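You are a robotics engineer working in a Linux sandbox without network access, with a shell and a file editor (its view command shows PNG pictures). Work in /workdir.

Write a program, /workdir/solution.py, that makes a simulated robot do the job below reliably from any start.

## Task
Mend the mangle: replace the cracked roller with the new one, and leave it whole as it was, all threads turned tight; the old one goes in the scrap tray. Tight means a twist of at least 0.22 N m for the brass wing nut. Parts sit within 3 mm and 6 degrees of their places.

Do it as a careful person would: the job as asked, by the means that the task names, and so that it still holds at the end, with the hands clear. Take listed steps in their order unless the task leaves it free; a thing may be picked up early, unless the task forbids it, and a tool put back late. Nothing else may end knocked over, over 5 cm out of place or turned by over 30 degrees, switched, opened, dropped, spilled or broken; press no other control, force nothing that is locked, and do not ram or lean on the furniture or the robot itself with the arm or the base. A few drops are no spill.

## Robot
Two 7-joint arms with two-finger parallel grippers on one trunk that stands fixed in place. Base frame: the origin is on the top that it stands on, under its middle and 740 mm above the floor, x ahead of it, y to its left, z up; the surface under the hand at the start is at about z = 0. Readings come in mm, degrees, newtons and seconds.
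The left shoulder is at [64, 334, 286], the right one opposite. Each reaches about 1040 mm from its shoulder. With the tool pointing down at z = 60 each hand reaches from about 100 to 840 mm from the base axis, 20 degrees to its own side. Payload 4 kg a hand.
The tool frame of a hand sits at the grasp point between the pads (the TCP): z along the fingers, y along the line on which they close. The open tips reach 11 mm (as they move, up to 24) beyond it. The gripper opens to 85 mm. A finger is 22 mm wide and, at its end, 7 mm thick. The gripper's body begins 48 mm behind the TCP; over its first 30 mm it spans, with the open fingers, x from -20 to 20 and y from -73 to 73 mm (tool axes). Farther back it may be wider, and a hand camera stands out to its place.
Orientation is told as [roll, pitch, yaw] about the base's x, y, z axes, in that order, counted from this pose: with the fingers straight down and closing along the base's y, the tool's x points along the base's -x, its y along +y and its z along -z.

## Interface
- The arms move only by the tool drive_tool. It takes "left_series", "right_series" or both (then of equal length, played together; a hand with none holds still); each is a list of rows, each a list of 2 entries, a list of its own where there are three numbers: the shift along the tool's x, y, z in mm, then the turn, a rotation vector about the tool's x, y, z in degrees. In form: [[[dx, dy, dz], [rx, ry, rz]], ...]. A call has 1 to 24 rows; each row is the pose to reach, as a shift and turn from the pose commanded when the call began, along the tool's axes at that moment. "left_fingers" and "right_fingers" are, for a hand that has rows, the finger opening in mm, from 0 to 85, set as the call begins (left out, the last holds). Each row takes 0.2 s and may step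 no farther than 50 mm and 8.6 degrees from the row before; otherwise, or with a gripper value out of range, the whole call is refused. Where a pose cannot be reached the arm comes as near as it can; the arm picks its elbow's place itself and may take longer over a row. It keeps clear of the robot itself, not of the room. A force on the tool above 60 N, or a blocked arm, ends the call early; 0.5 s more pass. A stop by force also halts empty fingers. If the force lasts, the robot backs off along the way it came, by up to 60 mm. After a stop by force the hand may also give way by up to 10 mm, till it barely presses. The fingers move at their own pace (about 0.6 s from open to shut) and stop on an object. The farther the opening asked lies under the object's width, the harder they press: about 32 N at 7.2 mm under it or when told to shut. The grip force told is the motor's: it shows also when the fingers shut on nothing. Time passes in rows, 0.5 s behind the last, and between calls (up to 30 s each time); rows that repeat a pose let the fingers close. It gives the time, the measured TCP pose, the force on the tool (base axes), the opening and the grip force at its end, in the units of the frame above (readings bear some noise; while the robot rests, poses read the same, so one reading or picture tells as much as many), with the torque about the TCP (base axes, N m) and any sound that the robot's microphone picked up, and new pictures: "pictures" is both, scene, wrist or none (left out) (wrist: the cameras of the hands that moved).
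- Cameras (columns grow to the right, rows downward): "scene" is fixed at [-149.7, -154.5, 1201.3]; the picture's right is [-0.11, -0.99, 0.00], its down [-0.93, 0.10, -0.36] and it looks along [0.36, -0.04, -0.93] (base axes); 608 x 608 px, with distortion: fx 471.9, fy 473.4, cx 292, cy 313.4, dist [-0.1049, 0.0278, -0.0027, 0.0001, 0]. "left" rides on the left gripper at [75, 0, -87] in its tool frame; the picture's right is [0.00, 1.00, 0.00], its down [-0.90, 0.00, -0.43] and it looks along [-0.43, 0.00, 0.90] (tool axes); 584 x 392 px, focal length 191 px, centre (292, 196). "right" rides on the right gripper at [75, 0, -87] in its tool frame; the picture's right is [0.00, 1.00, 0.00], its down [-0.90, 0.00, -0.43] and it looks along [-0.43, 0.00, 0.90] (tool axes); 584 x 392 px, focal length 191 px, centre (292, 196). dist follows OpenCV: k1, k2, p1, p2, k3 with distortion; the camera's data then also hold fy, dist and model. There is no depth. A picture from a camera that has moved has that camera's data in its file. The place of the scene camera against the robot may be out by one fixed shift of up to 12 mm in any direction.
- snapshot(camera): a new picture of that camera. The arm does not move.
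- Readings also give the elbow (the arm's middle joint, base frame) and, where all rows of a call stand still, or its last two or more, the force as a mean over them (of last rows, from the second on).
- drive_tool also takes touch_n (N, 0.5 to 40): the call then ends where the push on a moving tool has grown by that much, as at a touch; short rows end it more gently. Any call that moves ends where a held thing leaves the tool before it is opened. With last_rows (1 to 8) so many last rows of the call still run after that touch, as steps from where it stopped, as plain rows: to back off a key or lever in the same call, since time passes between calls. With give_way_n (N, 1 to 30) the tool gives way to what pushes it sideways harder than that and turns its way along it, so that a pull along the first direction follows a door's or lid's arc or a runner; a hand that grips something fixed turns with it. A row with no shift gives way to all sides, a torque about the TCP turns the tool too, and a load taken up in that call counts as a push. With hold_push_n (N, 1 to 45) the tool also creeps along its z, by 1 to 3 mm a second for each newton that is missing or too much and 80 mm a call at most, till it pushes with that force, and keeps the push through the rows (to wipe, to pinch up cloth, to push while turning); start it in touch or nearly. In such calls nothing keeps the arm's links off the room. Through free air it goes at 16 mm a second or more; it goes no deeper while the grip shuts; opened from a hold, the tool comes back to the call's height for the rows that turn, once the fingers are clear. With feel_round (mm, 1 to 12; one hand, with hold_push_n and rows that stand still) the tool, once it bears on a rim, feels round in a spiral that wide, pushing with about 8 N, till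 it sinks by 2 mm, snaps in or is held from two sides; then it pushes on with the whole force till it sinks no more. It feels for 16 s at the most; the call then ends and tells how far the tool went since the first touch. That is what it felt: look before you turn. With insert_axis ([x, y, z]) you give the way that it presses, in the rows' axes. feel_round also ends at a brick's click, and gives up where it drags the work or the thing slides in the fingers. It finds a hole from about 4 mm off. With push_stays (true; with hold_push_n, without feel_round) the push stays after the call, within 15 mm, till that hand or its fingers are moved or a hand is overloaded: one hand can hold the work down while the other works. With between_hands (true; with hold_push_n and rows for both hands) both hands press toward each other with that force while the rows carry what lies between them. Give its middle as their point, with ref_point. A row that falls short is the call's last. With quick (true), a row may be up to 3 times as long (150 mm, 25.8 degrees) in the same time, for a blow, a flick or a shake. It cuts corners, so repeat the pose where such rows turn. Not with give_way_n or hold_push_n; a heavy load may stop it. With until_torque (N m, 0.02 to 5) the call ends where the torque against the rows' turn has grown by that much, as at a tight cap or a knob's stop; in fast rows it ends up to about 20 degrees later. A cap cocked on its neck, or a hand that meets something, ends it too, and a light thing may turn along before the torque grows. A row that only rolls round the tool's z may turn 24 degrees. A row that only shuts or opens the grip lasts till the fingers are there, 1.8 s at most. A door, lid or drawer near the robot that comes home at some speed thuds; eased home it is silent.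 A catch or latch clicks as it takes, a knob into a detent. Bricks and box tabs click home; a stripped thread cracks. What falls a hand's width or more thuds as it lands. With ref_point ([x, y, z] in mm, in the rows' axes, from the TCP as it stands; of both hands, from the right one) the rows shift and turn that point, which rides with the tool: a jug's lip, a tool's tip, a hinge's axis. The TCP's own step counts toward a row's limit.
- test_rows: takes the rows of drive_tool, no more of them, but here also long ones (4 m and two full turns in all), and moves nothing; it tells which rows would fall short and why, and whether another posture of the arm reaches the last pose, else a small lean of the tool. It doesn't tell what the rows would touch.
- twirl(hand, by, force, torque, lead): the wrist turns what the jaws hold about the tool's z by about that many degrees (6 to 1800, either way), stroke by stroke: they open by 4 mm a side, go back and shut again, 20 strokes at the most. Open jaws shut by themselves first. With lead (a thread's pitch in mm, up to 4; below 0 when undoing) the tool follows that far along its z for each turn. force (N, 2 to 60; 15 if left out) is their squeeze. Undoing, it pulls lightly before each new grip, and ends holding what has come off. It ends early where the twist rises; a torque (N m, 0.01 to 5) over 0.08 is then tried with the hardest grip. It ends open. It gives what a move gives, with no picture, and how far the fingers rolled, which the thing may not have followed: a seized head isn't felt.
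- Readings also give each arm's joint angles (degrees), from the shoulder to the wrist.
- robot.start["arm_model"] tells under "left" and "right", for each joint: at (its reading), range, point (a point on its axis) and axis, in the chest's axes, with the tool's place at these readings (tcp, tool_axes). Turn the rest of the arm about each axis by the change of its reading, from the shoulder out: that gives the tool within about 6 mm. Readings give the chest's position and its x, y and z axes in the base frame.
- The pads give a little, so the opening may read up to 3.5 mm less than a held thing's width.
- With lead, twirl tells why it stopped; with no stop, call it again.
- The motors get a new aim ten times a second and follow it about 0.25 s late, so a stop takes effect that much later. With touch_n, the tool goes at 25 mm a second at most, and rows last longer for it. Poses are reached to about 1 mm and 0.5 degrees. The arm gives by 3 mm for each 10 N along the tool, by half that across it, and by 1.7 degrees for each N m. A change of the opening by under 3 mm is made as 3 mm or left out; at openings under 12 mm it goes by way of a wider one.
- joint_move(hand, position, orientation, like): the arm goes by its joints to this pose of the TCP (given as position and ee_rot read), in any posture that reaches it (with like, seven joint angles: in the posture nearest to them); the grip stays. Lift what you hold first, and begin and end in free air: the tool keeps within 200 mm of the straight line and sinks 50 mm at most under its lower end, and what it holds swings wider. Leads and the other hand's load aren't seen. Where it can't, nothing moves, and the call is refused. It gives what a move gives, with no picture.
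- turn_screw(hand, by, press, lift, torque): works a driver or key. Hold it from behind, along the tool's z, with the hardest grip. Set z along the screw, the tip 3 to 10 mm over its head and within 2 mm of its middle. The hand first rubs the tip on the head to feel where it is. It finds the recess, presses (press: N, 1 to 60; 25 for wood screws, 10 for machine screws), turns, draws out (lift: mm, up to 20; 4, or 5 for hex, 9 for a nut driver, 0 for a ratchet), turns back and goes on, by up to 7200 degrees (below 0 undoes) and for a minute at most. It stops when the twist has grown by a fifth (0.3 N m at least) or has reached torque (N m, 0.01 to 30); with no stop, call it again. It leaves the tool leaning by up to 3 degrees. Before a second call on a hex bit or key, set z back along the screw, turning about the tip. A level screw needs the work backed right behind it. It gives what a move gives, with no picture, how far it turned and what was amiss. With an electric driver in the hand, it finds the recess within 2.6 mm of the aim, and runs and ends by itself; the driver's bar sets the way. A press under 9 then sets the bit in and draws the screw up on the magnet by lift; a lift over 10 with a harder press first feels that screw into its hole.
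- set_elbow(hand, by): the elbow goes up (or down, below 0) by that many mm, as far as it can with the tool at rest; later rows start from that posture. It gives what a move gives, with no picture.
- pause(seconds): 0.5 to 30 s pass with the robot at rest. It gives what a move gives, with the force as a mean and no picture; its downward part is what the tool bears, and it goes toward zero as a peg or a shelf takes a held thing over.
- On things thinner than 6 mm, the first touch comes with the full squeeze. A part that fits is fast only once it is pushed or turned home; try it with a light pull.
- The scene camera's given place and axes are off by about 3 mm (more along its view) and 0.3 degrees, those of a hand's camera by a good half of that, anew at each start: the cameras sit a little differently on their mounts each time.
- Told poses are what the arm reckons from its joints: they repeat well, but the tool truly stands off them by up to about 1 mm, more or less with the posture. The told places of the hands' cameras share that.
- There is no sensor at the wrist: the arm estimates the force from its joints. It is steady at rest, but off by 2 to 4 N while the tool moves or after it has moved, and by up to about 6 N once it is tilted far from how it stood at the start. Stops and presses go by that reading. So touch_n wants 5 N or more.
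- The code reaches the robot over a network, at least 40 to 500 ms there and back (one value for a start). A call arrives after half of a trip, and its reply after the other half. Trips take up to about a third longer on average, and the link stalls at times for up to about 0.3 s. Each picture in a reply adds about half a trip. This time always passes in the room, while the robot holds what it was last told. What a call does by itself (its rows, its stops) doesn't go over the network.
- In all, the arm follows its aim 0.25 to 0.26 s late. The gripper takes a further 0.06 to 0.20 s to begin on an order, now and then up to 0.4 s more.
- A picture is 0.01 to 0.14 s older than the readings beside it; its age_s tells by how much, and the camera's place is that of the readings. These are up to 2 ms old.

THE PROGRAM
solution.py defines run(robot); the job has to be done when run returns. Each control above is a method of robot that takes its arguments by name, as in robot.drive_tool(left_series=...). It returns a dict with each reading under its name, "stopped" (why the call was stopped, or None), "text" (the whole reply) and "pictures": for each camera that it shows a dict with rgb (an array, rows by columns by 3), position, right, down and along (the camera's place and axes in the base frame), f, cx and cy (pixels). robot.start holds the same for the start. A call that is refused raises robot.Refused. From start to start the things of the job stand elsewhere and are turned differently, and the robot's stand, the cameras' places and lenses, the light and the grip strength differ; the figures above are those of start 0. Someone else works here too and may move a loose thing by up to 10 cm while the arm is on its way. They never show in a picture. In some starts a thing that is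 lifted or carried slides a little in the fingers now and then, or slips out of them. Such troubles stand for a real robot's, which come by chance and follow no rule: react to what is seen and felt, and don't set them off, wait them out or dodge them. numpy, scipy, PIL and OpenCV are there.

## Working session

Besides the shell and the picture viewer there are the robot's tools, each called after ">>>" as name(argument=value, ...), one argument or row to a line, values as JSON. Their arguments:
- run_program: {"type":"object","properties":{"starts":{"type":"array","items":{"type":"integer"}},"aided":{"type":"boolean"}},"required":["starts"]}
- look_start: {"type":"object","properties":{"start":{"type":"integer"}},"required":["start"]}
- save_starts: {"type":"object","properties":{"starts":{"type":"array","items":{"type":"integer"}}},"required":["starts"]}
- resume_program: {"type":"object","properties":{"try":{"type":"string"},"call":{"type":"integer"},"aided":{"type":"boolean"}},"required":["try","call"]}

Start 0 reads:
clock: 0.0
left_position: [457.9, -41.5, 370.0]
left_ee_rot: [0.0, 0.0, 0.0]
left_wrist_force: [-0.1, 0.1, 0.1]
left_ft_torque: [-0.02, 0.0, -0.01]
left_grip_width: 85.1
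left_grasp_force: 0.0
left_joint angles: [43.2, 33.6, 0.7, 48.4, -0.4, 98.0, 137.3]
left_elbow: [232.9, 174.1, 636.0]
right_position: [259.3, -272.4, 490.0]
right_ee_rot: [0.1, 0.0, 0.2]
right_wrist_force: [0.1, -0.1, -0.2]
right_ft_torque: [0.03, 0.0, 0.0]
right_grip_width: 85.1
right_grasp_force: 0.1
right_joint angles: [68.0, -17.2, 31.4, 84.1, 9.4, 110.4, 145.7]
right_elbow: [20.0, -445.0, 689.0]
chest position: [-0.0, -0.0, 285.7]
chest axes: [[1.0, 0.0004, 0.0], [-0.0004, 1.0, 0.0], [0.0, 0.0, 1.0]]
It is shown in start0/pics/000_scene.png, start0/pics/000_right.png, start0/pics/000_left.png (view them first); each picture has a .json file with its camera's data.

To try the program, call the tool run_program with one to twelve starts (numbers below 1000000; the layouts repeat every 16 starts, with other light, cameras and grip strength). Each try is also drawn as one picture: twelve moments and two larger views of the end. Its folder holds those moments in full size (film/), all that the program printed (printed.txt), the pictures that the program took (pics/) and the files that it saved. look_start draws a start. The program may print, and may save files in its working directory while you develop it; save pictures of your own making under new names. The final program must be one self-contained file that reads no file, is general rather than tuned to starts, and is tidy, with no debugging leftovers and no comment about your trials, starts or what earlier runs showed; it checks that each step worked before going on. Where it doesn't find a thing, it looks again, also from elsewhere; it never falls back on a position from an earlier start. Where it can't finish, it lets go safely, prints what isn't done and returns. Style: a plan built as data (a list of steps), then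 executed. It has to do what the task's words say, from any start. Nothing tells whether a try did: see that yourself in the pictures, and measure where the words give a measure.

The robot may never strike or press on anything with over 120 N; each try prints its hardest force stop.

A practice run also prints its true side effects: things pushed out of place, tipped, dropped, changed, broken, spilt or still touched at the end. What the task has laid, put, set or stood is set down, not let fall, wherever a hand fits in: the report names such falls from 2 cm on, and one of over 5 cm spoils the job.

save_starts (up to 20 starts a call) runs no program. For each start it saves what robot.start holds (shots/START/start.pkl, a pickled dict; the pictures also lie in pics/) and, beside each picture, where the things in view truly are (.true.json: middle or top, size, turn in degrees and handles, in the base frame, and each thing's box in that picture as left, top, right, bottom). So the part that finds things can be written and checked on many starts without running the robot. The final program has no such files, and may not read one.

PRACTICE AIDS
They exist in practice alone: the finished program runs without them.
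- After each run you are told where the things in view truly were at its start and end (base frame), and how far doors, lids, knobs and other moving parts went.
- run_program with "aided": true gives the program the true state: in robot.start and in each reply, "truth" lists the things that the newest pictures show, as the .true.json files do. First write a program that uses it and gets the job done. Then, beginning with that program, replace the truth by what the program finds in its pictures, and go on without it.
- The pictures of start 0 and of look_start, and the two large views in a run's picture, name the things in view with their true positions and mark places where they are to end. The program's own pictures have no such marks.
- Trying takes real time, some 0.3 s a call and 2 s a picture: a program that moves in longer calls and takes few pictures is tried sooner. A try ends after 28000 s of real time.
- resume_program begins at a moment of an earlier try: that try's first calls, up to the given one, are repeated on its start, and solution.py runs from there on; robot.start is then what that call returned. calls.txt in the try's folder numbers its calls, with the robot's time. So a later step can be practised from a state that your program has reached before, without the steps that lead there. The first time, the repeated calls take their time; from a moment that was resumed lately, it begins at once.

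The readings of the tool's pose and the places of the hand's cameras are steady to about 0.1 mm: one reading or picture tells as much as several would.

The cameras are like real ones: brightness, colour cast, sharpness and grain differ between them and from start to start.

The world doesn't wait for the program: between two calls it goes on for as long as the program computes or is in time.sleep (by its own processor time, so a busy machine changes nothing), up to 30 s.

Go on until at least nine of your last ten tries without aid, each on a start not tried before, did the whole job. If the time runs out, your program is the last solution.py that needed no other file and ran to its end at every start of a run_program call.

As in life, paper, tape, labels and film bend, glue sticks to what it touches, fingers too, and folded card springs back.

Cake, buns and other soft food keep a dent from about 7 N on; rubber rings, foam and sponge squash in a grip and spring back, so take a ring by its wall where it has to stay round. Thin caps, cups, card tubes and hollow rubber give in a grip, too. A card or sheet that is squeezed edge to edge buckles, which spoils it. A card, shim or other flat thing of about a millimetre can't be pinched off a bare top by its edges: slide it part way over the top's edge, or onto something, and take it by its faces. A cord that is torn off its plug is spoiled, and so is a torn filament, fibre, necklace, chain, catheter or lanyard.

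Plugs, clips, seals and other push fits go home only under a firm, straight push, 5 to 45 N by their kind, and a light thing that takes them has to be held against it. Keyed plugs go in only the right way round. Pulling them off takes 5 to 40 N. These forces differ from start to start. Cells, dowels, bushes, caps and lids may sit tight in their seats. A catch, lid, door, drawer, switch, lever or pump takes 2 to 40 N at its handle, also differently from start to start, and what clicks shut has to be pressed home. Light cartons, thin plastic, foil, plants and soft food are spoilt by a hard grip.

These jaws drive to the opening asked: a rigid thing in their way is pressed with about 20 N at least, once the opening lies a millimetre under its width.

```bash
cd /workdir && ls -laR . | head -50 && cat start0/pics/*.json
```

```text
.:
total 16
drwxr-xr-x  4 agent agent 4096 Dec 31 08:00 .
drwxr-xr-x 22 root  root  4096 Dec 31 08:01 ..
drwxr-xr-x  2 agent agent 4096 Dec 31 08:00 pics
drwxr-xr-x  3 agent agent 4096 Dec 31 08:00 start0

./pics:
total 8
drwxr-xr-x 2 agent agent 4096 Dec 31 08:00 .
drwxr-xr-x 4 agent agent 4096 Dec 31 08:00 ..

./start0:
total 12
drwxr-xr-x 3 agent agent 4096 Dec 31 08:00 .
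drwxr-xr-x 4 agent agent 4096 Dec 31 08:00 ..
drwxr-xr-x 2 agent agent 4096 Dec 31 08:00 pics

./start0/pics:
total 1072
drwxr-xr-x 2 agent agent   4096 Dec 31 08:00 .
drwxr-xr-x 3 agent agent   4096 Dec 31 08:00 ..
-rw-r--r-- 1 agent agent    190 Jan  1  1970 000_left.json
-rw-r--r-- 1 agent agent 294935 Jan  1  1970 000_left.png
-rw-r--r-- 1 agent agent    193 Jan  1  1970 000_right.json
-rw-r--r-- 1 agent agent 296965 Jan  1  1970 000_right.png
-rw-r--r-- 1 agent agent    275 Jan  1  1970 000_scene.json
-rw-r--r-- 1 agent agent 478452 Jan  1  1970 000_scene.png
{"position": [384.6, -42.5, 457.2], "right": [-0.0017, 1.0, 0.0014], "down": [0.9026, 0.001, 0.4305], "along": [0.4305, 0.002, -0.9026], "f": 190.7, "cx": 292.0, "cy": 196.0, "age_s": 0.025}{"position": [184.2, -272.2, 577.2], "right": [-0.0042, 1.0, 0.0025], "down": [0.9026, 0.0027, 0.4305], "along": [0.4304, 0.0039, -0.9026], "f": 190.7, "cx": 292.0, "cy": 196.0, "age_s": 0.024}{"position": [-149.7, -154.5, 1201.3], "right": [-0.1123, -0.9937, 0.0], "down": [-0.9251, 0.1046, -0.365], "along": [0.3627, -0.041, -0.931], "f": 471.9, "cx": 292.0, "cy": 313.4, "fy": 473.4, "dist": [-0.1049, 0.0278, -0.0027, 0.0001, 0], "model": "radial", "age_s": 0.027}
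```

View /workdir/start0/pics/000_scene.png

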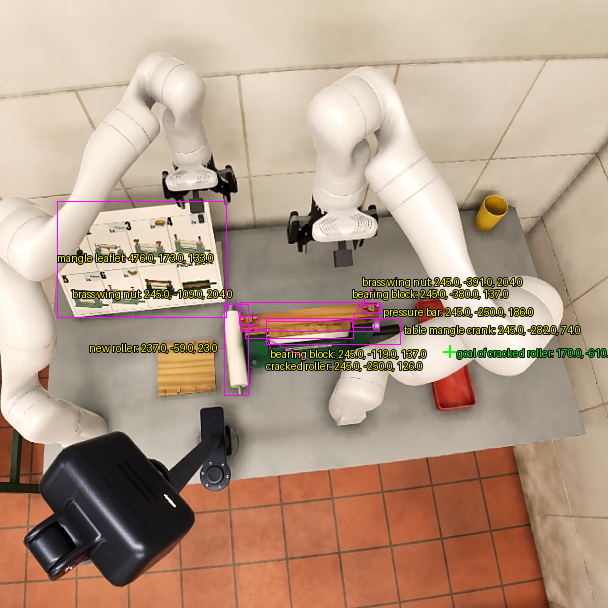

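View /workdir/start0/pics/000_right.png

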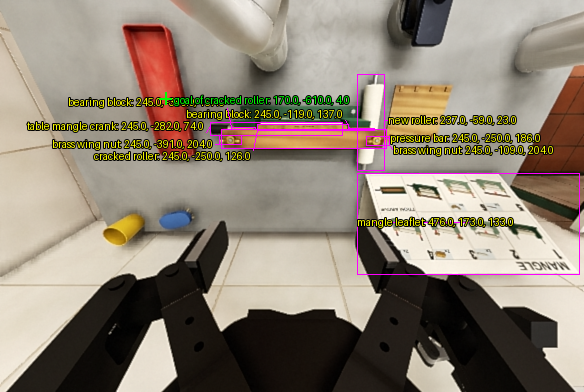

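View /workdir/start0/pics/000_left.png

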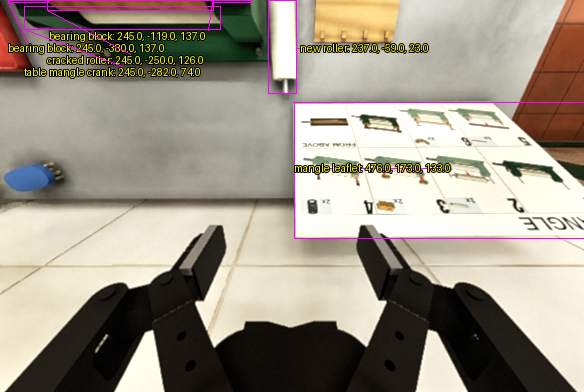

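>>> save_starts(
  starts=[0,1,2,3,4,5,6,7,8,9,10,11,12,13,14,15],
)

```text
shots/0: start.pkl, pics/000_scene.true.json, pics/000_right.true.json, pics/000_left.true.json
shots/1: start.pkl, pics/000_scene.true.json, pics/000_right.true.json, pics/000_left.true.json
shots/2: start.pkl, pics/000_scene.true.json, pics/000_right.true.json, pics/000_left.true.json
shots/3: start.pkl, pics/000_scene.true.json, pics/000_right.true.json, pics/000_left.true.json
shots/4: start.pkl, pics/000_scene.true.json, pics/000_right.true.json, pics/000_left.true.json
shots/5: start.pkl, pics/000_scene.true.json, pics/000_right.true.json, pics/000_left.true.json
shots/6: start.pkl, pics/000_scene.true.json, pics/000_right.true.json, pics/000_left.true.json
shots/7: start.pkl, pics/000_scene.true.json, pics/000_right.true.json, pics/000_left.true.json
shots/8: start.pkl, pics/000_scene.true.json, pics/000_right.true.json, pics/000_left.true.json
shots/9: start.pkl, pics/000_scene.true.json, pics/000_right.true.json, pics/000_left.true.json
shots/10: start.pkl, pics/000_scene.true.json, pics/000_right.true.json, pics/000_left.true.json
shots/11: start.pkl, pics/000_scene.true.json, pics/000_right.true.json, pics/000_left.true.json
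shots/12: start.pkl, pics/000_scene.true.json, pics/000_right.true.json, pics/000_left.true.json
shots/13: start.pkl, pics/000_scene.true.json, pics/000_right.true.json, pics/000_left.true.json
shots/14: start.pkl, pics/000_scene.true.json, pics/000_right.true.json, pics/000_left.true.json
shots/15: start.pkl, pics/000_scene.true.json, pics/000_right.true.json, pics/000_left.true.json
```

```bash
cd /workdir && nproc && free -g && python3 -c "import cv2, numpy, scipy, sys; print(cv2.__version__, numpy.__version__, scipy.__version__, sys.version)"; pip list 2>/dev/null | head -80
```

```text
2
               total        used        free      shared  buff/cache   available
Mem:               3           0           3           0           0           3
Swap:              0           0           0
4.12.0 2.3.5 1.16.1 3.13.15 (main, Aug  5 2026, 12:25:43) [GCC 15.3.0]
```

```bash
cd /workdir && ls shots/0 shots/0/pics && python3 -m json.tool shots/0/pics/000_scene.true.json | tr -d ' \n' | sed 's/},{/},\n{/g'; echo; python3 -c "
import pickle
d=pickle.load(open('shots/0/start.pkl','rb'))
for k,v in d.items():
    if k=='pictures':
        for c,p in v.items(): print(c,{a:(b if a!='rgb' else b.shape) for a,b in p.items()})
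    else: print(k,v)
"
```

```text
shots/0:
pics
start.pkl

shots/0/pics:
000_left.json
000_left.png
000_left.true.json
000_right.json
000_right.png
000_right.true.json
000_scene.json
000_scene.png
000_scene.true.json
{"time_s":0.0,"things":[{"name":"newroller","centre":[237.0,-59.0,23.0],"size":[248.0,45.0,45.0],"yaw":-178.0,"tilt":0,"foot_top_z":[0.0,45.0],"box":[224,304,248,395]},
{"name":"pressurebar","centre":[245.0,-250.0,186.0],"size":[320.0,34.0,16.0],"yaw":-90.0,"tilt":0,"foot_top_z":[178.0,194.0],"box":[240,302,379,331]},
{"name":"bearingblock","centre":[245.0,-119.0,137.0],"size":[49.0,32.0,22.0],"yaw":90.0,"tilt":0,"foot_top_z":[126.0,148.0],"box":[245,329,266,338]},
{"name":"bearingblock","centre":[245.0,-380.0,137.0],"size":[49.0,32.0,22.0],"yaw":-90.0,"tilt":0,"foot_top_z":[126.0,148.0],"box":[352,318,374,327]},
{"name":"brasswingnut","centre":[245.0,-109.0,204.0],"size":[41.0,16.0,21.0],"yaw":-90.0,"tilt":0,"foot_top_z":[194.0,215.0],"box":[239,316,258,324]},
{"name":"brasswingnut","centre":[245.0,-391.0,204.0],"size":[41.0,16.0,21.0],"yaw":-90.0,"tilt":0,"foot_top_z":[194.0,215.0],"box":[362,304,380,312]},
{"name":"crackedroller","centre":[245.0,-250.0,126.0],"size":[248.0,45.0,45.0],"yaw":-90.0,"tilt":0,"foot_top_z":[103.0,148.0],"box":[266,321,353,338]},
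{"name":"manglescrap","top":[170.0,-610.0,4.0],"size":[94.0,294.0],"yaw":-90.0},
{"name":"mangleleaflet","centre":[476.0,173.0,133.0],"size":[420.0,193.0,265.0],"yaw":-90.0,"tilt":0,"foot_top_z":[0.0,265.0],"box":[57,201,226,317]},
{"name":"tablemanglecrank","centre":[245.0,-282.0,74.0],"handles":[[245.0,-465.0,25.0]],"moves":"turns","axis":[0.0,-1.0,0.0],"pivot":[245.0,-406.0,80.0],"now":0.0,"shut_open":[0.0,360.0],"box":[266,318,400,344]}]}
stopped None
text clock: 0.0
left_position: [457.9, -41.5, 370.0]
left_ee_rot: [0.0, 0.0, 0.0]
left_wrist_force: [-0.1, 0.1, 0.1]
left_ft_torque: [-0.02, 0.0, -0.01]
left_grip_width: 85.1
left_grasp_force: 0.0
left_joint angles: [43.2, 33.6, 0.7, 48.4, -0.4, 98.0, 137.3]
left_elbow: [232.9, 174.1, 636.0]
right_position: [259.3, -272.4, 490.0]
right_ee_rot: [0.1, 0.0, 0.2]
right_wrist_force: [0.1, -0.1, -0.2]
right_ft_torque: [0.03, 0.0, 0.0]
right_grip_width: 85.1
right_grasp_force: 0.1
right_joint angles: [68.0, -17.2, 31.4, 84.1, 9.4, 110.4, 145.7]
right_elbow: [20.0, -445.0, 689.0]
chest position: [-0.0, -0.0, 285.7]
chest axes: [[1.0, 0.0004, 0.0], [-0.0004, 1.0, 0.0], [0.0, 0.0, 1.0]]
clock 0.0
left_position [457.9, -41.5, 370.0]
left_ee_rot [0.0, 0.0, 0.0]
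left_wrist_force [-0.1, 0.1, 0.1]
left_ft_torque [-0.02, 0.0, -0.01]
left_grip_width 85.1
left_grasp_force 0.0
left_joint angles [43.2, 33.6, 0.7, 48.4, -0.4, 98.0, 137.3]
left_elbow [232.9, 174.1, 636.0]
right_position [259.3, -272.4, 490.0]
right_ee_rot [0.1, 0.0, 0.2]
right_wrist_force [0.1, -0.1, -0.2]
right_ft_torque [0.03, 0.0, 0.0]
right_grip_width 85.1
right_grasp_force 0.1
right_joint angles [68.0, -17.2, 31.4, 84.1, 9.4, 110.4, 145.7]
right_elbow [20.0, -445.0, 689.0]
chest position [-0.0, -0.0, 285.7]
chest axes [[1.0, 0.0004, 0.0], [-0.0004, 1.0, 0.0], [0.0, 0.0, 1.0]]
scene {'position': array([-149.7, -154.5, 1201.3]), 'right': array([-0.1123, -0.9937,  0.    ]), 'down': array([-0.9251,  0.1046, -0.365 ]), 'along': array([ 0.3627, -0.041 , -0.931 ]), 'f': 471.9, 'cx': 292.0, 'cy': 313.4, 'fy': 473.4, 'dist': array([-1.049e-01,  2.780e-02, -2.700e-03,  1.000e-04,  0.000e+00]), 'model': 'radial', 'age_s': 0.027, 'rgb': (608, 608, 3)}
right {'position': array([ 184.2, -272.2,  577.2]), 'right': array([-0.0042,  1.    ,  0.0025]), 'down': array([0.9026, 0.0027, 0.4305]), 'along': array([ 0.4304,  0.0039, -0.9026]), 'f': 190.7, 'cx': 292.0, 'cy': 196.0, 'age_s': 0.024, 'rgb': (392, 584, 3)}
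left {'position': array([384.6, -42.5, 457.2]), 'right': array([-0.0017,  1.    ,  0.0014]), 'down': array([0.9026, 0.001 , 0.4305]), 'along': array([ 0.4305,  0.002 , -0.9026]), 'f': 190.7, 'cx': 292.0, 'cy': 196.0, 'age_s': 0.025, 'rgb': (392, 584, 3)}
arm_model {'left': {'at': [43.22, 33.63, 0.68, 48.42, -0.37, 97.98, 137.3], 'range': [[-175.0, 175.0], [-126.0, 126.0], [-175.0, 175.0], [2.0, 145.0], [-175.0, 175.0], [-117.0, 117.0], [-175.0, 175.0]], 'point': [[60.0, 330.0, -128.3], [63.7, 333.9, 0.0], [153.0, 258.8, 175.2], [233.6, 174.3, 350.3], [380.9, 29.6, 379.1], [457.9, -41.7, 393.7], [457.7, -41.8, 226.3]], 'axis': [[0.0, 0.0, -1.0], [0.6848, 0.7287, 0.0], [0.4036, -0.3793, 0.8326], [0.6776, 0.7354, 0.0066], [0.7277, -0.6718, 0.1382], [0.6783, 0.7348, 0.0002], [-0.0003, 0.0006, -1.0]], 'slides': [False, False, False, False, False, False, False], 'tcp': [457.7, -41.7, 84.2], 'tool_axes': [[-1.0, 0.0001, 0.0003], [0.0001, 1.0, 0.0006], [-0.0003, 0.0006, -1.0]]}, 'right': {'at': [67.96, -17.21, 31.4, 84.11, 9.36, 110.4, 145.71], 'range': [[-175.0, 175.0], [-126.0, 126.0], [-175.0, 175.0], [2.0, 145.0], [-175.0, 175.0], [-117.0, 117.0], [-175.0, 175.0]], 'point': [[60.0, -330.0, -128.3], [65.0, -332.0, 0.0], [47.5, -392.1, 201.0], [20.3, -444.8, 402.9], [177.7, -329.6, 476.7], [259.5, -273.4, 513.7], [259.3, -272.9, 346.3]], 'axis': [[0.0, 0.0, 1.0], [-0.927, 0.3752, 0.0], [0.111, 0.2743, -0.9552], [-0.6045, 0.7816, 0.1542], [-0.7733, -0.5292, -0.3493], [-0.5653, 0.8249, 0.0018], [0.0004, -0.0019, 1.0]], 'slides': [False, False, False, False, False, False, False], 'tcp': [259.3, -272.6, 204.2], 'tool_axes': [[-1.0, -0.0023, 0.0004], [-0.0023, 1.0, 0.002], [-0.0004, 0.0019, -1.0]]}}
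```

```bash
cd /workdir && mkdir -p dev && python3 -c "
import pickle, numpy as np
from PIL import Image
ims=[pickle.load(open(f'shots/{i}/start.pkl','rb'))['pictures']['scene']['rgb'] for i in range(16)]
print([im.shape for im in ims])
for k in range(4):
    W=Image.new('RGB',(1300,1300))
    for j in range(4):
        W.paste(Image.fromarray(ims[4*k+j]),((j%2)*650,(j//2)*650))
    W.save(f'dev/scenes{k}.png')
"
```

```text
[(608, 608, 3), (608, 608, 3), (608, 608, 3), (608, 608, 3), (608, 608, 3), (608, 608, 3), (608, 608, 3), (608, 608, 3), (608, 608, 3), (608, 608, 3), (608, 608, 3), (608, 608, 3), (608, 608, 3), (608, 608, 3), (608, 608, 3), (608, 608, 3)]
```

View /workdir/dev/scenes0.png

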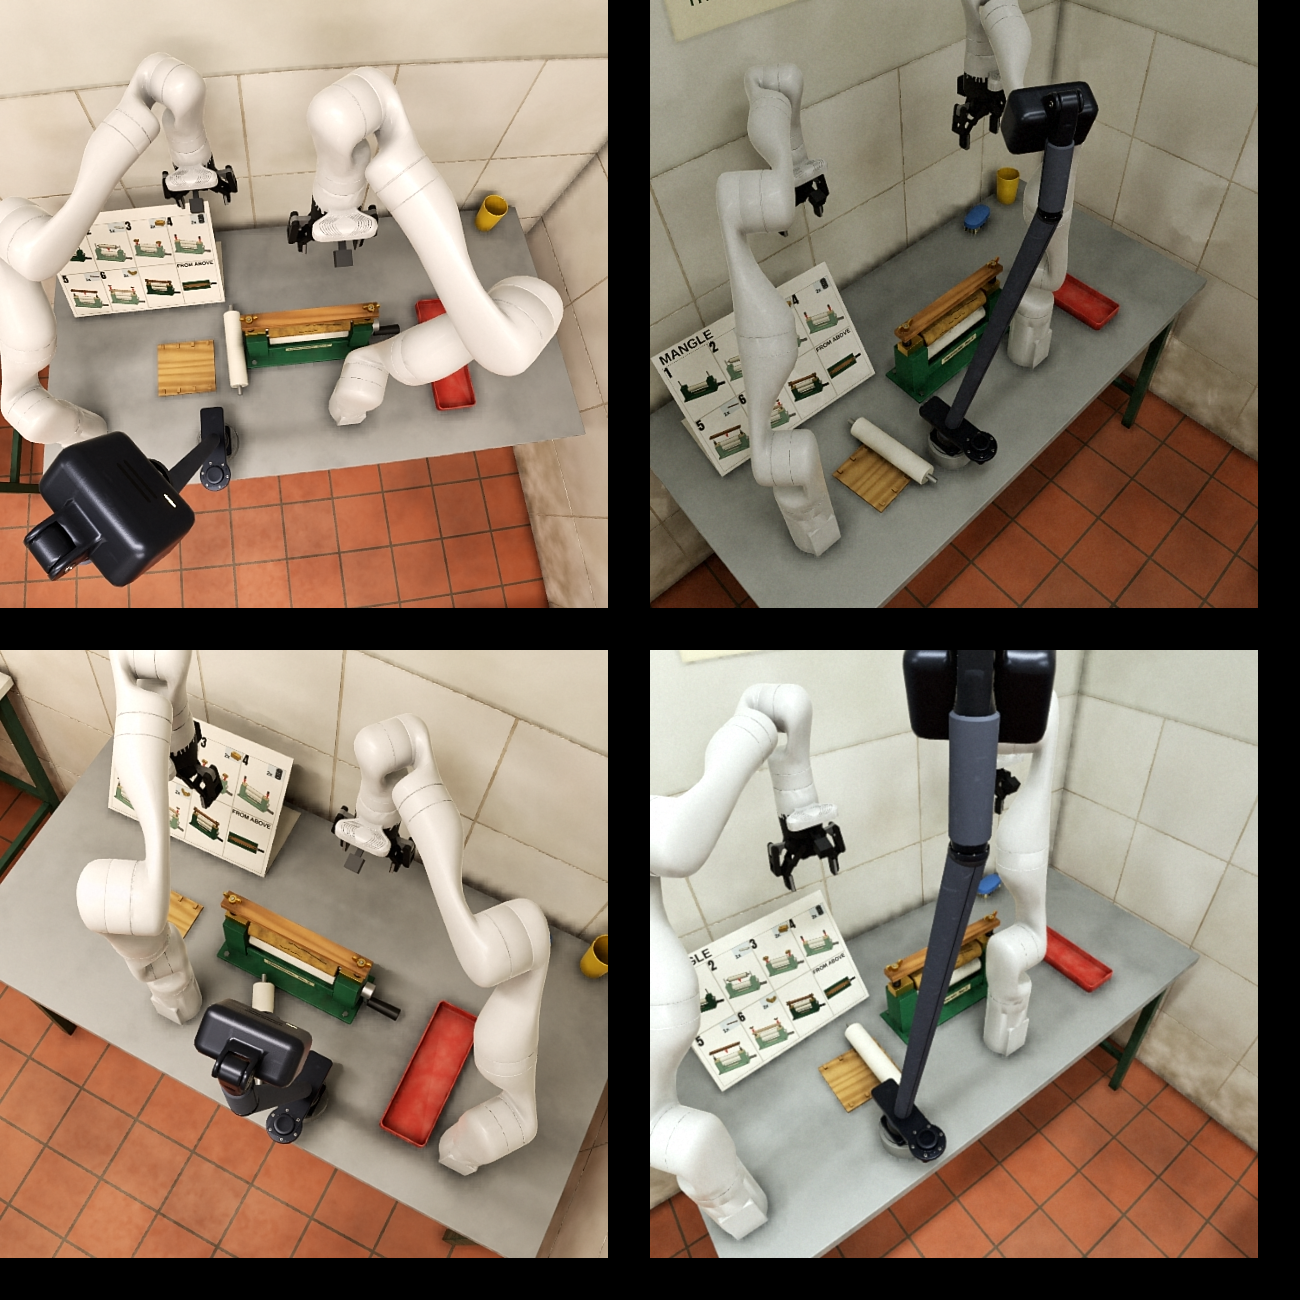

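View /workdir/dev/scenes1.png

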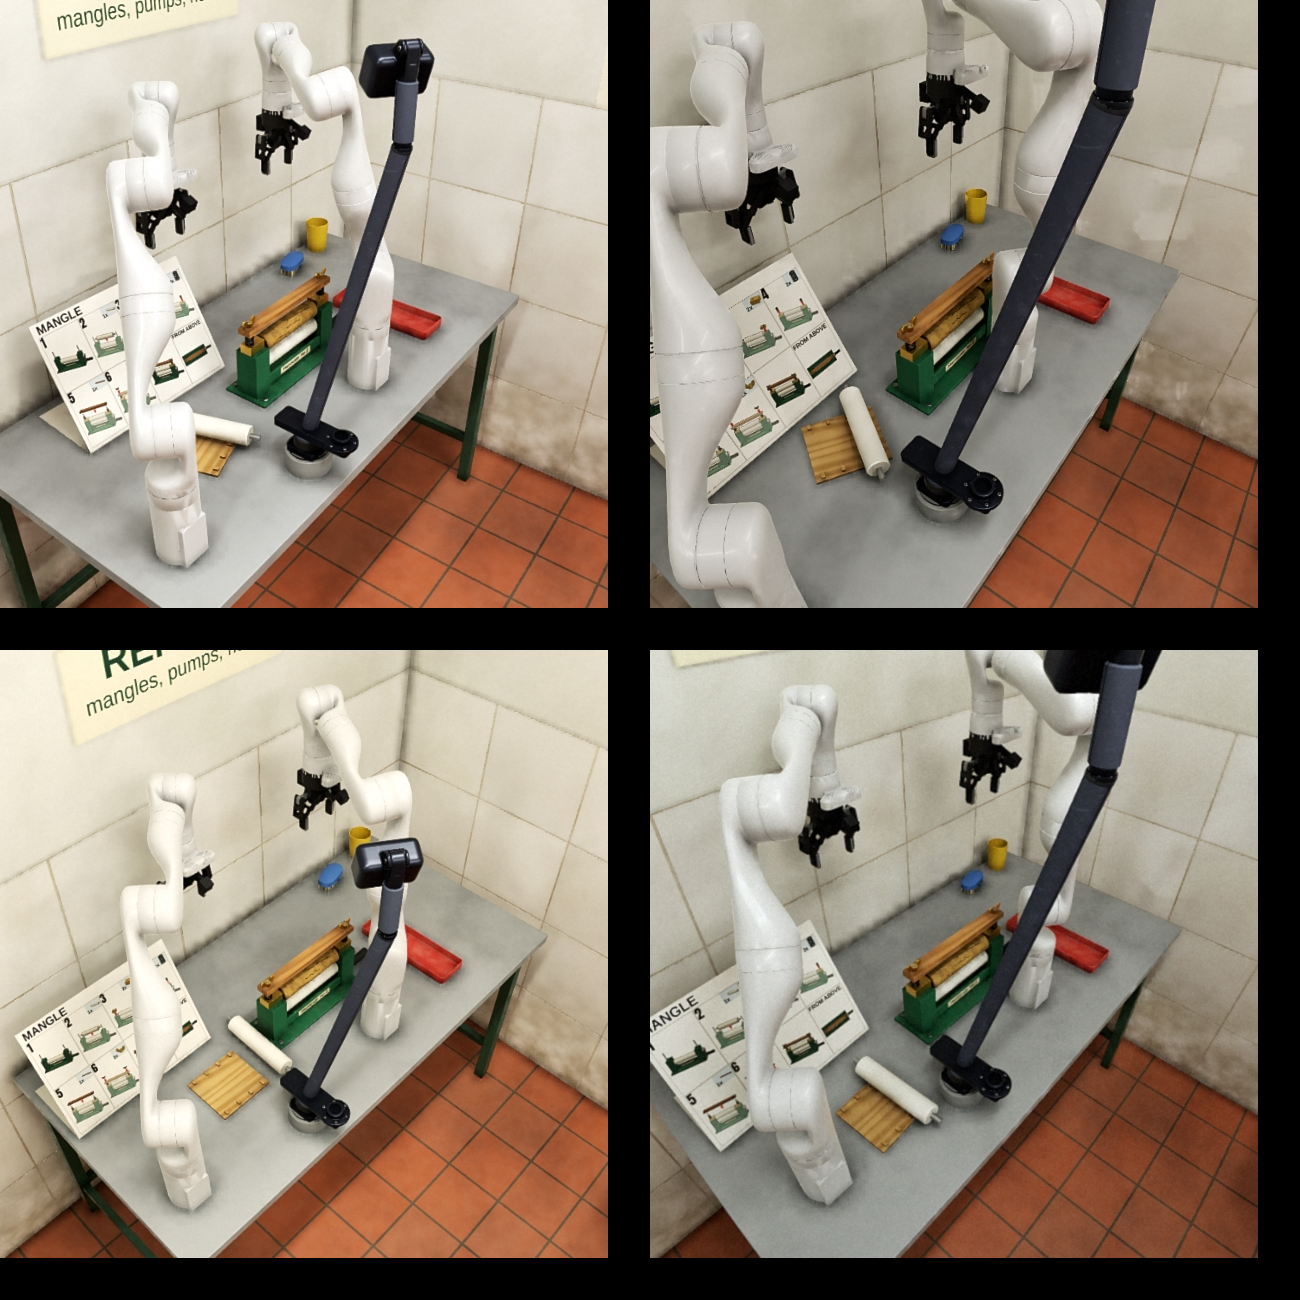

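```bash
cd /workdir && cat > dev/truths.py <<'E'
import json,pickle,sys
def truth(i):
    T={}
    for c in ['scene','right','left']:
        for t in json.load(open(f'/workdir/shots/{i}/pics/000_{c}.true.json'))['things']:
            k=(t['name'],tuple(t.get('centre',t.get('top'))))
            T[k]=t
    return list(T.values())
if __name__=='__main__':
  for i in range(16):
    d=pickle.load(open(f'shots/{i}/start.pkl','rb'))
    print('==',i,'L',d['left_position'],'R',d['right_position'],'chest',d['chest position'],d['chest axes'][0],'cam',d['pictures']['scene']['position'])
    print('   '+' | '.join(f"{t['name'].replace('mangle ','')[:9]} {[int(v) for v in t.get('centre',t.get('top'))]} {t.get('yaw')}"+(f" {[int(v) for v in t['size']]}" if 'size' in t else '') for t in sorted(truth(i),key=lambda t:t['name'])))
E
python3 dev/truths.py
```

```text
== 0 L [457.9, -41.5, 370.0] R [259.3, -272.4, 490.0] chest [-0.0, -0.0, 285.7] [1.0, 0.0004, 0.0] cam [-149.7 -154.5 1201.3]
   bearing b [245, -119, 137] 90.0 [49, 32, 22] | bearing b [245, -380, 137] -90.0 [49, 32, 22] | brass win [245, -109, 204] -90.0 [41, 16, 21] | brass win [245, -391, 204] -90.0 [41, 16, 21] | cracked r [245, -250, 126] -90.0 [248, 45, 45] | leaflet [476, 173, 133] -90.0 [420, 193, 265] | scrap [170, -610, 4] -90.0 [94, 294] | new rolle [237, -59, 23] -178.0 [248, 45, 45] | pressure  [245, -250, 186] -90.0 [320, 34, 16] | table cra [245, -282, 74] None
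== 1 L [459.7, -9.4, 370.4] R [277.4, -367.3, 497.8] chest [0.1, -0.1, 285.8] [1.0, 0.0004, 0.0] cam [-512.1  544.8 1201.9]
   bearing b [195, -69, 137] 90.0 [49, 32, 22] | bearing b [195, -330, 137] -90.0 [49, 32, 22] | brass win [195, -59, 204] -90.0 [41, 16, 21] | brass win [195, -341, 204] -90.0 [41, 16, 21] | coil spri [195, -59, 163] -90.0 [21, 21, 30] | coil spri [195, -341, 163] -90.0 [21, 21, 30] | cracked r [195, -200, 126] -90.0 [248, 45, 45] | leaflet [382, 183, 133] -93.0 [420, 193, 265] | scrap [120, -560, 4] -90.0 [94, 294] | new rolle [78, 104, 28] 7.0 [248, 45, 45] | pressure  [195, -200, 186] -90.0 [320, 34, 16]
== 2 L [267.2, 374.3, 491.9] R [370.1, 69.3, 370.4] chest [0.0, -0.1, 285.9] [1.0, 0.0004, 0.0] cam [-269.8 -110.5 1532.6]
   bearing b [245, 281, 137] 90.0 [49, 32, 22] | bearing b [245, 20, 137] -90.0 [49, 32, 22] | brass win [245, 291, 204] -90.0 [41, 16, 21] | brass win [245, 9, 204] -90.0 [41, 16, 21] | cracked r [245, 150, 126] -90.0 [248, 45, 45] | scrap [170, -210, 4] -90.0 [94, 294] | new rolle [81, 142, 23] -153.0 [248, 45, 45] | pressure  [245, 150, 186] -90.0 [320, 34, 16] | table cra [245, 118, 74] None
== 3 L [370.6, -65.3, 407.1] R [370.5, -519.2, 400.7] chest [-0.0, -0.0, 285.9] [1.0, 0.0, 0.0] cam [-413.5  223.3  917.4]
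   bearing b [245, -169, 137] 90.0 [49, 32, 22] | bearing b [245, -431, 137] -90.0 [49, 32, 22] | brass win [245, -159, 204] -90.0 [41, 16, 21] | brass win [245, -441, 204] -90.0 [41, 16, 21] | coil spri [245, -159, 163] -90.0 [21, 21, 30] | coil spri [245, -441, 163] -90.0 [21, 21, 30] | cracked r [245, -300, 126] -90.0 [248, 45, 45] | leaflet [449, 70, 133] -84.0 [420, 193, 265] | scrap [170, -660, 4] -90.0 [94, 294] | new rolle [184, -48, 28] -1.0 [248, 45, 45] | pressure  [245, -300, 186] -90.0 [320, 34, 16] | roller re [185, -9, 6] -91.0 [150, 140, 12] | table cra [245, -333, 74] None
== 4 L [454.3, -75.6, 369.2] R [424.7, -447.6, 432.3] chest [-0.0, -0.1, 285.8] [1.0, 0.0, 0.0] cam [-670.1  977.1 1110.3]
   bearing b [245, -119, 137] 90.0 [49, 32, 22] | bearing b [245, -381, 137] -90.0 [49, 32, 22] | brass win [245, -109, 204] -90.0 [41, 16, 21] | brass win [245, -391, 204] -90.0 [41, 16, 21] | coil spri [245, -109, 163] -90.0 [21, 21, 30] | coil spri [245, -391, 163] -90.0 [21, 21, 30] | cracked r [245, -250, 126] -90.0 [248, 45, 45] | leaflet [474, 50, 133] -93.0 [420, 193, 265] | scrap [170, -610, 4] -90.0 [94, 294] | new rolle [227, 64, 28] 19.0 [248, 45, 45] | pressure  [245, -250, 186] -90.0 [320, 34, 16] | table cra [245, -283, 74] None
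== 5 L [453.6, -74.0, 370.2] R [317.2, -441.2, 440.7] chest [0.0, 0.2, 285.6] [1.0, 0.0, 0.0] cam [-295.5  388.8  842.5]
   bearing b [195, -169, 137] 90.0 [49, 32, 22] | bearing b [195, -431, 137] -90.0 [49, 32, 22] | brass win [195, -159, 204] -90.0 [41, 16, 21] | brass win [195, -441, 204] -90.0 [41, 16, 21] | coil spri [195, -159, 163] -90.0 [21, 21, 30] | coil spri [195, -441, 163] -90.0 [21, 21, 30] | cracked r [195, -300, 126] -90.0 [248, 45, 45] | leaflet [439, 69, 133] -89.0 [420, 193, 265] | scrap [120, -660, 4] -90.0 [94, 294] | new rolle [206, -15, 28] -30.0 [248, 45, 45] | pressure  [195, -300, 186] -90.0 [320, 34, 16] | roller re [226, 19, 6] -120.0 [150, 140, 12] | table cra [195, -333, 74] None
== 6 L [456.5, -55.1, 370.0] R [386.1, -428.8, 450.3] chest [0.1, 0.0, 285.8] [1.0, 0.0, 0.0] cam [-649.4  717.6 1560.4]
   bearing b [245, -119, 137] 90.0 [49, 32, 22] | bearing b [245, -381, 137] -90.0 [49, 32, 22] | brass win [245, -109, 204] -90.0 [41, 16, 21] | brass win [245, -391, 204] -90.0 [41, 16, 21] | coil spri [245, -109, 163] -90.0 [21, 21, 30] | coil spri [245, -391, 163] -90.0 [21, 21, 30] | cracked r [245, -250, 126] -90.0 [248, 45, 45] | leaflet [438, 220, 133] -90.0 [420, 193, 265] | scrap [170, -610, 4] -90.0 [94, 294] | new rolle [226, -55, 23] 178.0 [248, 45, 45] | pressure  [245, -250, 186] -90.0 [320, 34, 16] | table cra [245, -283, 74] None
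== 7 L [454.0, -72.3, 369.9] R [325.1, -435.4, 433.4] chest [0.0, -0.1, 285.7] [1.0, 0.0, 0.0] cam [-358.9  464.1  908.6]
   bearing b [195, -69, 137] 90.0 [49, 32, 22] | bearing b [195, -331, 137] -90.0 [49, 32, 22] | brass win [195, -59, 204] -90.0 [41, 16, 21] | brass win [195, -341, 204] -90.0 [41, 16, 21] | coil spri [195, -59, 163] -90.0 [21, 21, 30] | coil spri [195, -341, 163] -90.0 [21, 21, 30] | cracked r [195, -200, 126] -90.0 [248, 45, 45] | leaflet [361, 242, 133] -87.0 [420, 193, 265] | scrap [120, -560, 4] -90.0 [94, 294] | new rolle [93, 110, 28] 4.0 [248, 45, 45] | pressure  [195, -200, 186] -90.0 [320, 34, 16] | table cra [195, -233, 74] None
== 8 L [460.1, -6.4, 369.9] R [271.8, -371.0, 495.2] chest [0.1, 0.1, 285.9] [1.0, 0.0004, 0.0] cam [-194.1  489.9  966. ]
   bearing b [195, -119, 137] 90.0 [49, 32, 22] | bearing b [195, -380, 137] -90.0 [49, 32, 22] | brass win [195, -109, 204] -90.0 [41, 16, 21] | brass win [195, -391, 204] -90.0 [41, 16, 21] | coil spri [195, -109, 163] -90.0 [21, 21, 30] | cracked r [195, -250, 126] -90.0 [248, 45, 45] | leaflet [415, 220, 133] -89.0 [420, 193, 265] | scrap [120, -610, 4] -90.0 [94, 294] | new rolle [209, -36, 23] -173.0 [248, 45, 45] | pressure  [195, -250, 186] -90.0 [320, 34, 16] | table cra [195, -282, 74] None
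== 9 L [455.7, -60.1, 369.7] R [347.9, -417.4, 438.2] chest [-0.0, 0.0, 285.8] [1.0, 0.0004, 0.0] cam [-147.5 -147.6 1201. ]
   bearing b [195, -69, 137] 90.0 [49, 32, 22] | bearing b [195, -330, 137] -90.0 [49, 32, 22] | brass win [195, -59, 204] -90.0 [41, 16, 21] | brass win [195, -341, 204] -90.0 [41, 16, 21] | cracked r [195, -200, 126] -90.0 [248, 45, 45] | leaflet [449, 200, 133] -90.0 [420, 193, 265] | scrap [120, -560, 4] -90.0 [94, 294] | new rolle [203, -2, 23] -180.0 [248, 45, 45] | pressure  [195, -200, 186] -90.0 [320, 34, 16] | table cra [195, -232, 74] None
== 10 L [454.7, -69.4, 369.8] R [257.4, -381.0, 495.6] chest [0.0, 0.2, 285.9] [1.0, 0.0004, 0.0] cam [-512.9  609.  1144.3]
   bearing b [245, -119, 137] 90.0 [49, 32, 22] | bearing b [245, -380, 137] -90.0 [49, 32, 22] | brass win [245, -109, 204] -90.0 [41, 16, 21] | brass win [245, -391, 204] -90.0 [41, 16, 21] | coil spri [245, -109, 163] -90.0 [21, 21, 30] | coil spri [245, -391, 163] -90.0 [21, 21, 30] | cracked r [245, -250, 126] -90.0 [248, 45, 45] | leaflet [495, 186, 133] -91.0 [420, 193, 265] | scrap [170, -610, 4] -90.0 [94, 294] | new rolle [220, 73, 28] -27.0 [248, 45, 45] | pressure  [245, -250, 186] -90.0 [320, 34, 16] | table cra [245, -282, 74] None
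== 11 L [257.9, 274.4, 486.6] R [459.7, 14.7, 370.0] chest [-0.1, -0.1, 285.7] [1.0, 0.0, 0.0] cam [-173.8   62.7 1151.4]
   bearing b [245, 281, 137] 90.0 [49, 32, 22] | bearing b [245, 19, 137] -90.0 [49, 32, 22] | brass win [245, 291, 204] -90.0 [41, 16, 21] | brass win [245, 9, 204] -90.0 [41, 16, 21] | coil spri [245, 291, 163] -90.0 [21, 21, 30] | coil spri [245, 9, 163] -90.0 [21, 21, 30] | cracked r [245, 150, 126] -90.0 [248, 45, 45] | scrap [170, -210, 4] -90.0 [94, 294] | new rolle [333, 287, 23] -93.0 [248, 45, 45] | pressure  [245, 150, 186] -90.0 [320, 34, 16] | table cra [245, 117, 74] None
== 12 L [460.2, -9.4, 370.1] R [391.0, -489.4, 426.3] chest [-0.0, -0.2, 285.8] [1.0, 0.0004, 0.0] cam [-402.5  357.6 1232. ]
   bearing b [245, -169, 137] 90.0 [49, 32, 22] | bearing b [245, -430, 137] -90.0 [49, 32, 22] | brass win [245, -159, 204] -90.0 [41, 16, 21] | brass win [245, -441, 204] -90.0 [41, 16, 21] | coil spri [245, -159, 163] -90.0 [21, 21, 30] | coil spri [245, -441, 163] -90.0 [21, 21, 30] | cracked r [245, -300, 126] -90.0 [248, 45, 45] | leaflet [481, 17, 133] -86.0 [420, 193, 265] | scrap [170, -660, 4] -90.0 [94, 294] | new rolle [196, -19, 28] -33.0 [248, 45, 45] | pressure  [245, -300, 186] -90.0 [320, 34, 16] | roller re [218, 13, 6] -123.0 [150, 140, 12] | table cra [245, -332, 74] None
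== 13 L [376.1, -19.5, 440.8] R [316.7, -441.3, 445.2] chest [0.1, -0.2, 285.8] [1.0, 0.0, 0.0] cam [-440.2  726.9 1064.7]
   bearing b [245, -119, 137] 90.0 [49, 32, 22] | bearing b [245, -381, 137] -90.0 [49, 32, 22] | brass win [245, -109, 204] -90.0 [41, 16, 21] | brass win [245, -391, 204] -90.0 [41, 16, 21] | coil spri [245, -109, 163] -90.0 [21, 21, 30] | coil spri [245, -391, 163] -90.0 [21, 21, 30] | cracked r [245, -250, 126] -90.0 [248, 45, 45] | leaflet [453, 147, 133] -88.0 [420, 193, 265] | scrap [170, -610, 4] -90.0 [94, 294] | new rolle [183, 66, 28] 31.0 [248, 45, 45] | pressure  [245, -250, 186] -90.0 [320, 34, 16] | table cra [245, -283, 74] None
== 14 L [459.7, -16.8, 403.0] R [277.1, -365.8, 481.9] chest [-0.1, -0.3, 285.9] [1.0, 0.0004, 0.0] cam [-313.9  958.  1469.7]
   bearing b [245, -119, 137] 90.0 [49, 32, 22] | bearing b [245, -380, 137] -90.0 [49, 32, 22] | brass win [245, -109, 204] -90.0 [41, 16, 21] | brass win [245, -391, 204] -90.0 [41, 16, 21] | coil spri [245, -109, 163] -90.0 [21, 21, 30] | cracked r [245, -250, 126] -90.0 [248, 45, 45] | leaflet [458, 113, 133] -95.0 [420, 193, 265] | scrap [170, -610, 4] -90.0 [94, 294] | new rolle [113, -147, 23] 87.0 [248, 45, 45] | pressure  [245, -250, 186] -90.0 [320, 34, 16] | table cra [245, -282, 74] None
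== 15 L [454.4, -69.2, 369.9] R [411.2, -436.2, 428.2] chest [-0.2, -0.1, 285.9] [1.0, 0.0004, 0.0] cam [-230.9  188.1 1504. ]
   bearing b [245, -69, 137] 90.0 [49, 32, 22] | bearing b [245, -330, 137] -90.0 [49, 32, 22] | brass win [245, -59, 204] -90.0 [41, 16, 21] | brass win [245, -341, 204] -90.0 [41, 16, 21] | cracked r [245, -200, 126] -90.0 [248, 45, 45] | leaflet [499, 200, 133] -90.0 [420, 193, 265] | scrap [170, -560, 4] -90.0 [94, 294] | new rolle [255, 98, 28] -23.0 [248, 45, 45] | pressure  [245, -200, 186] -90.0 [320, 34, 16] | table cra [245, -232, 74] None
```

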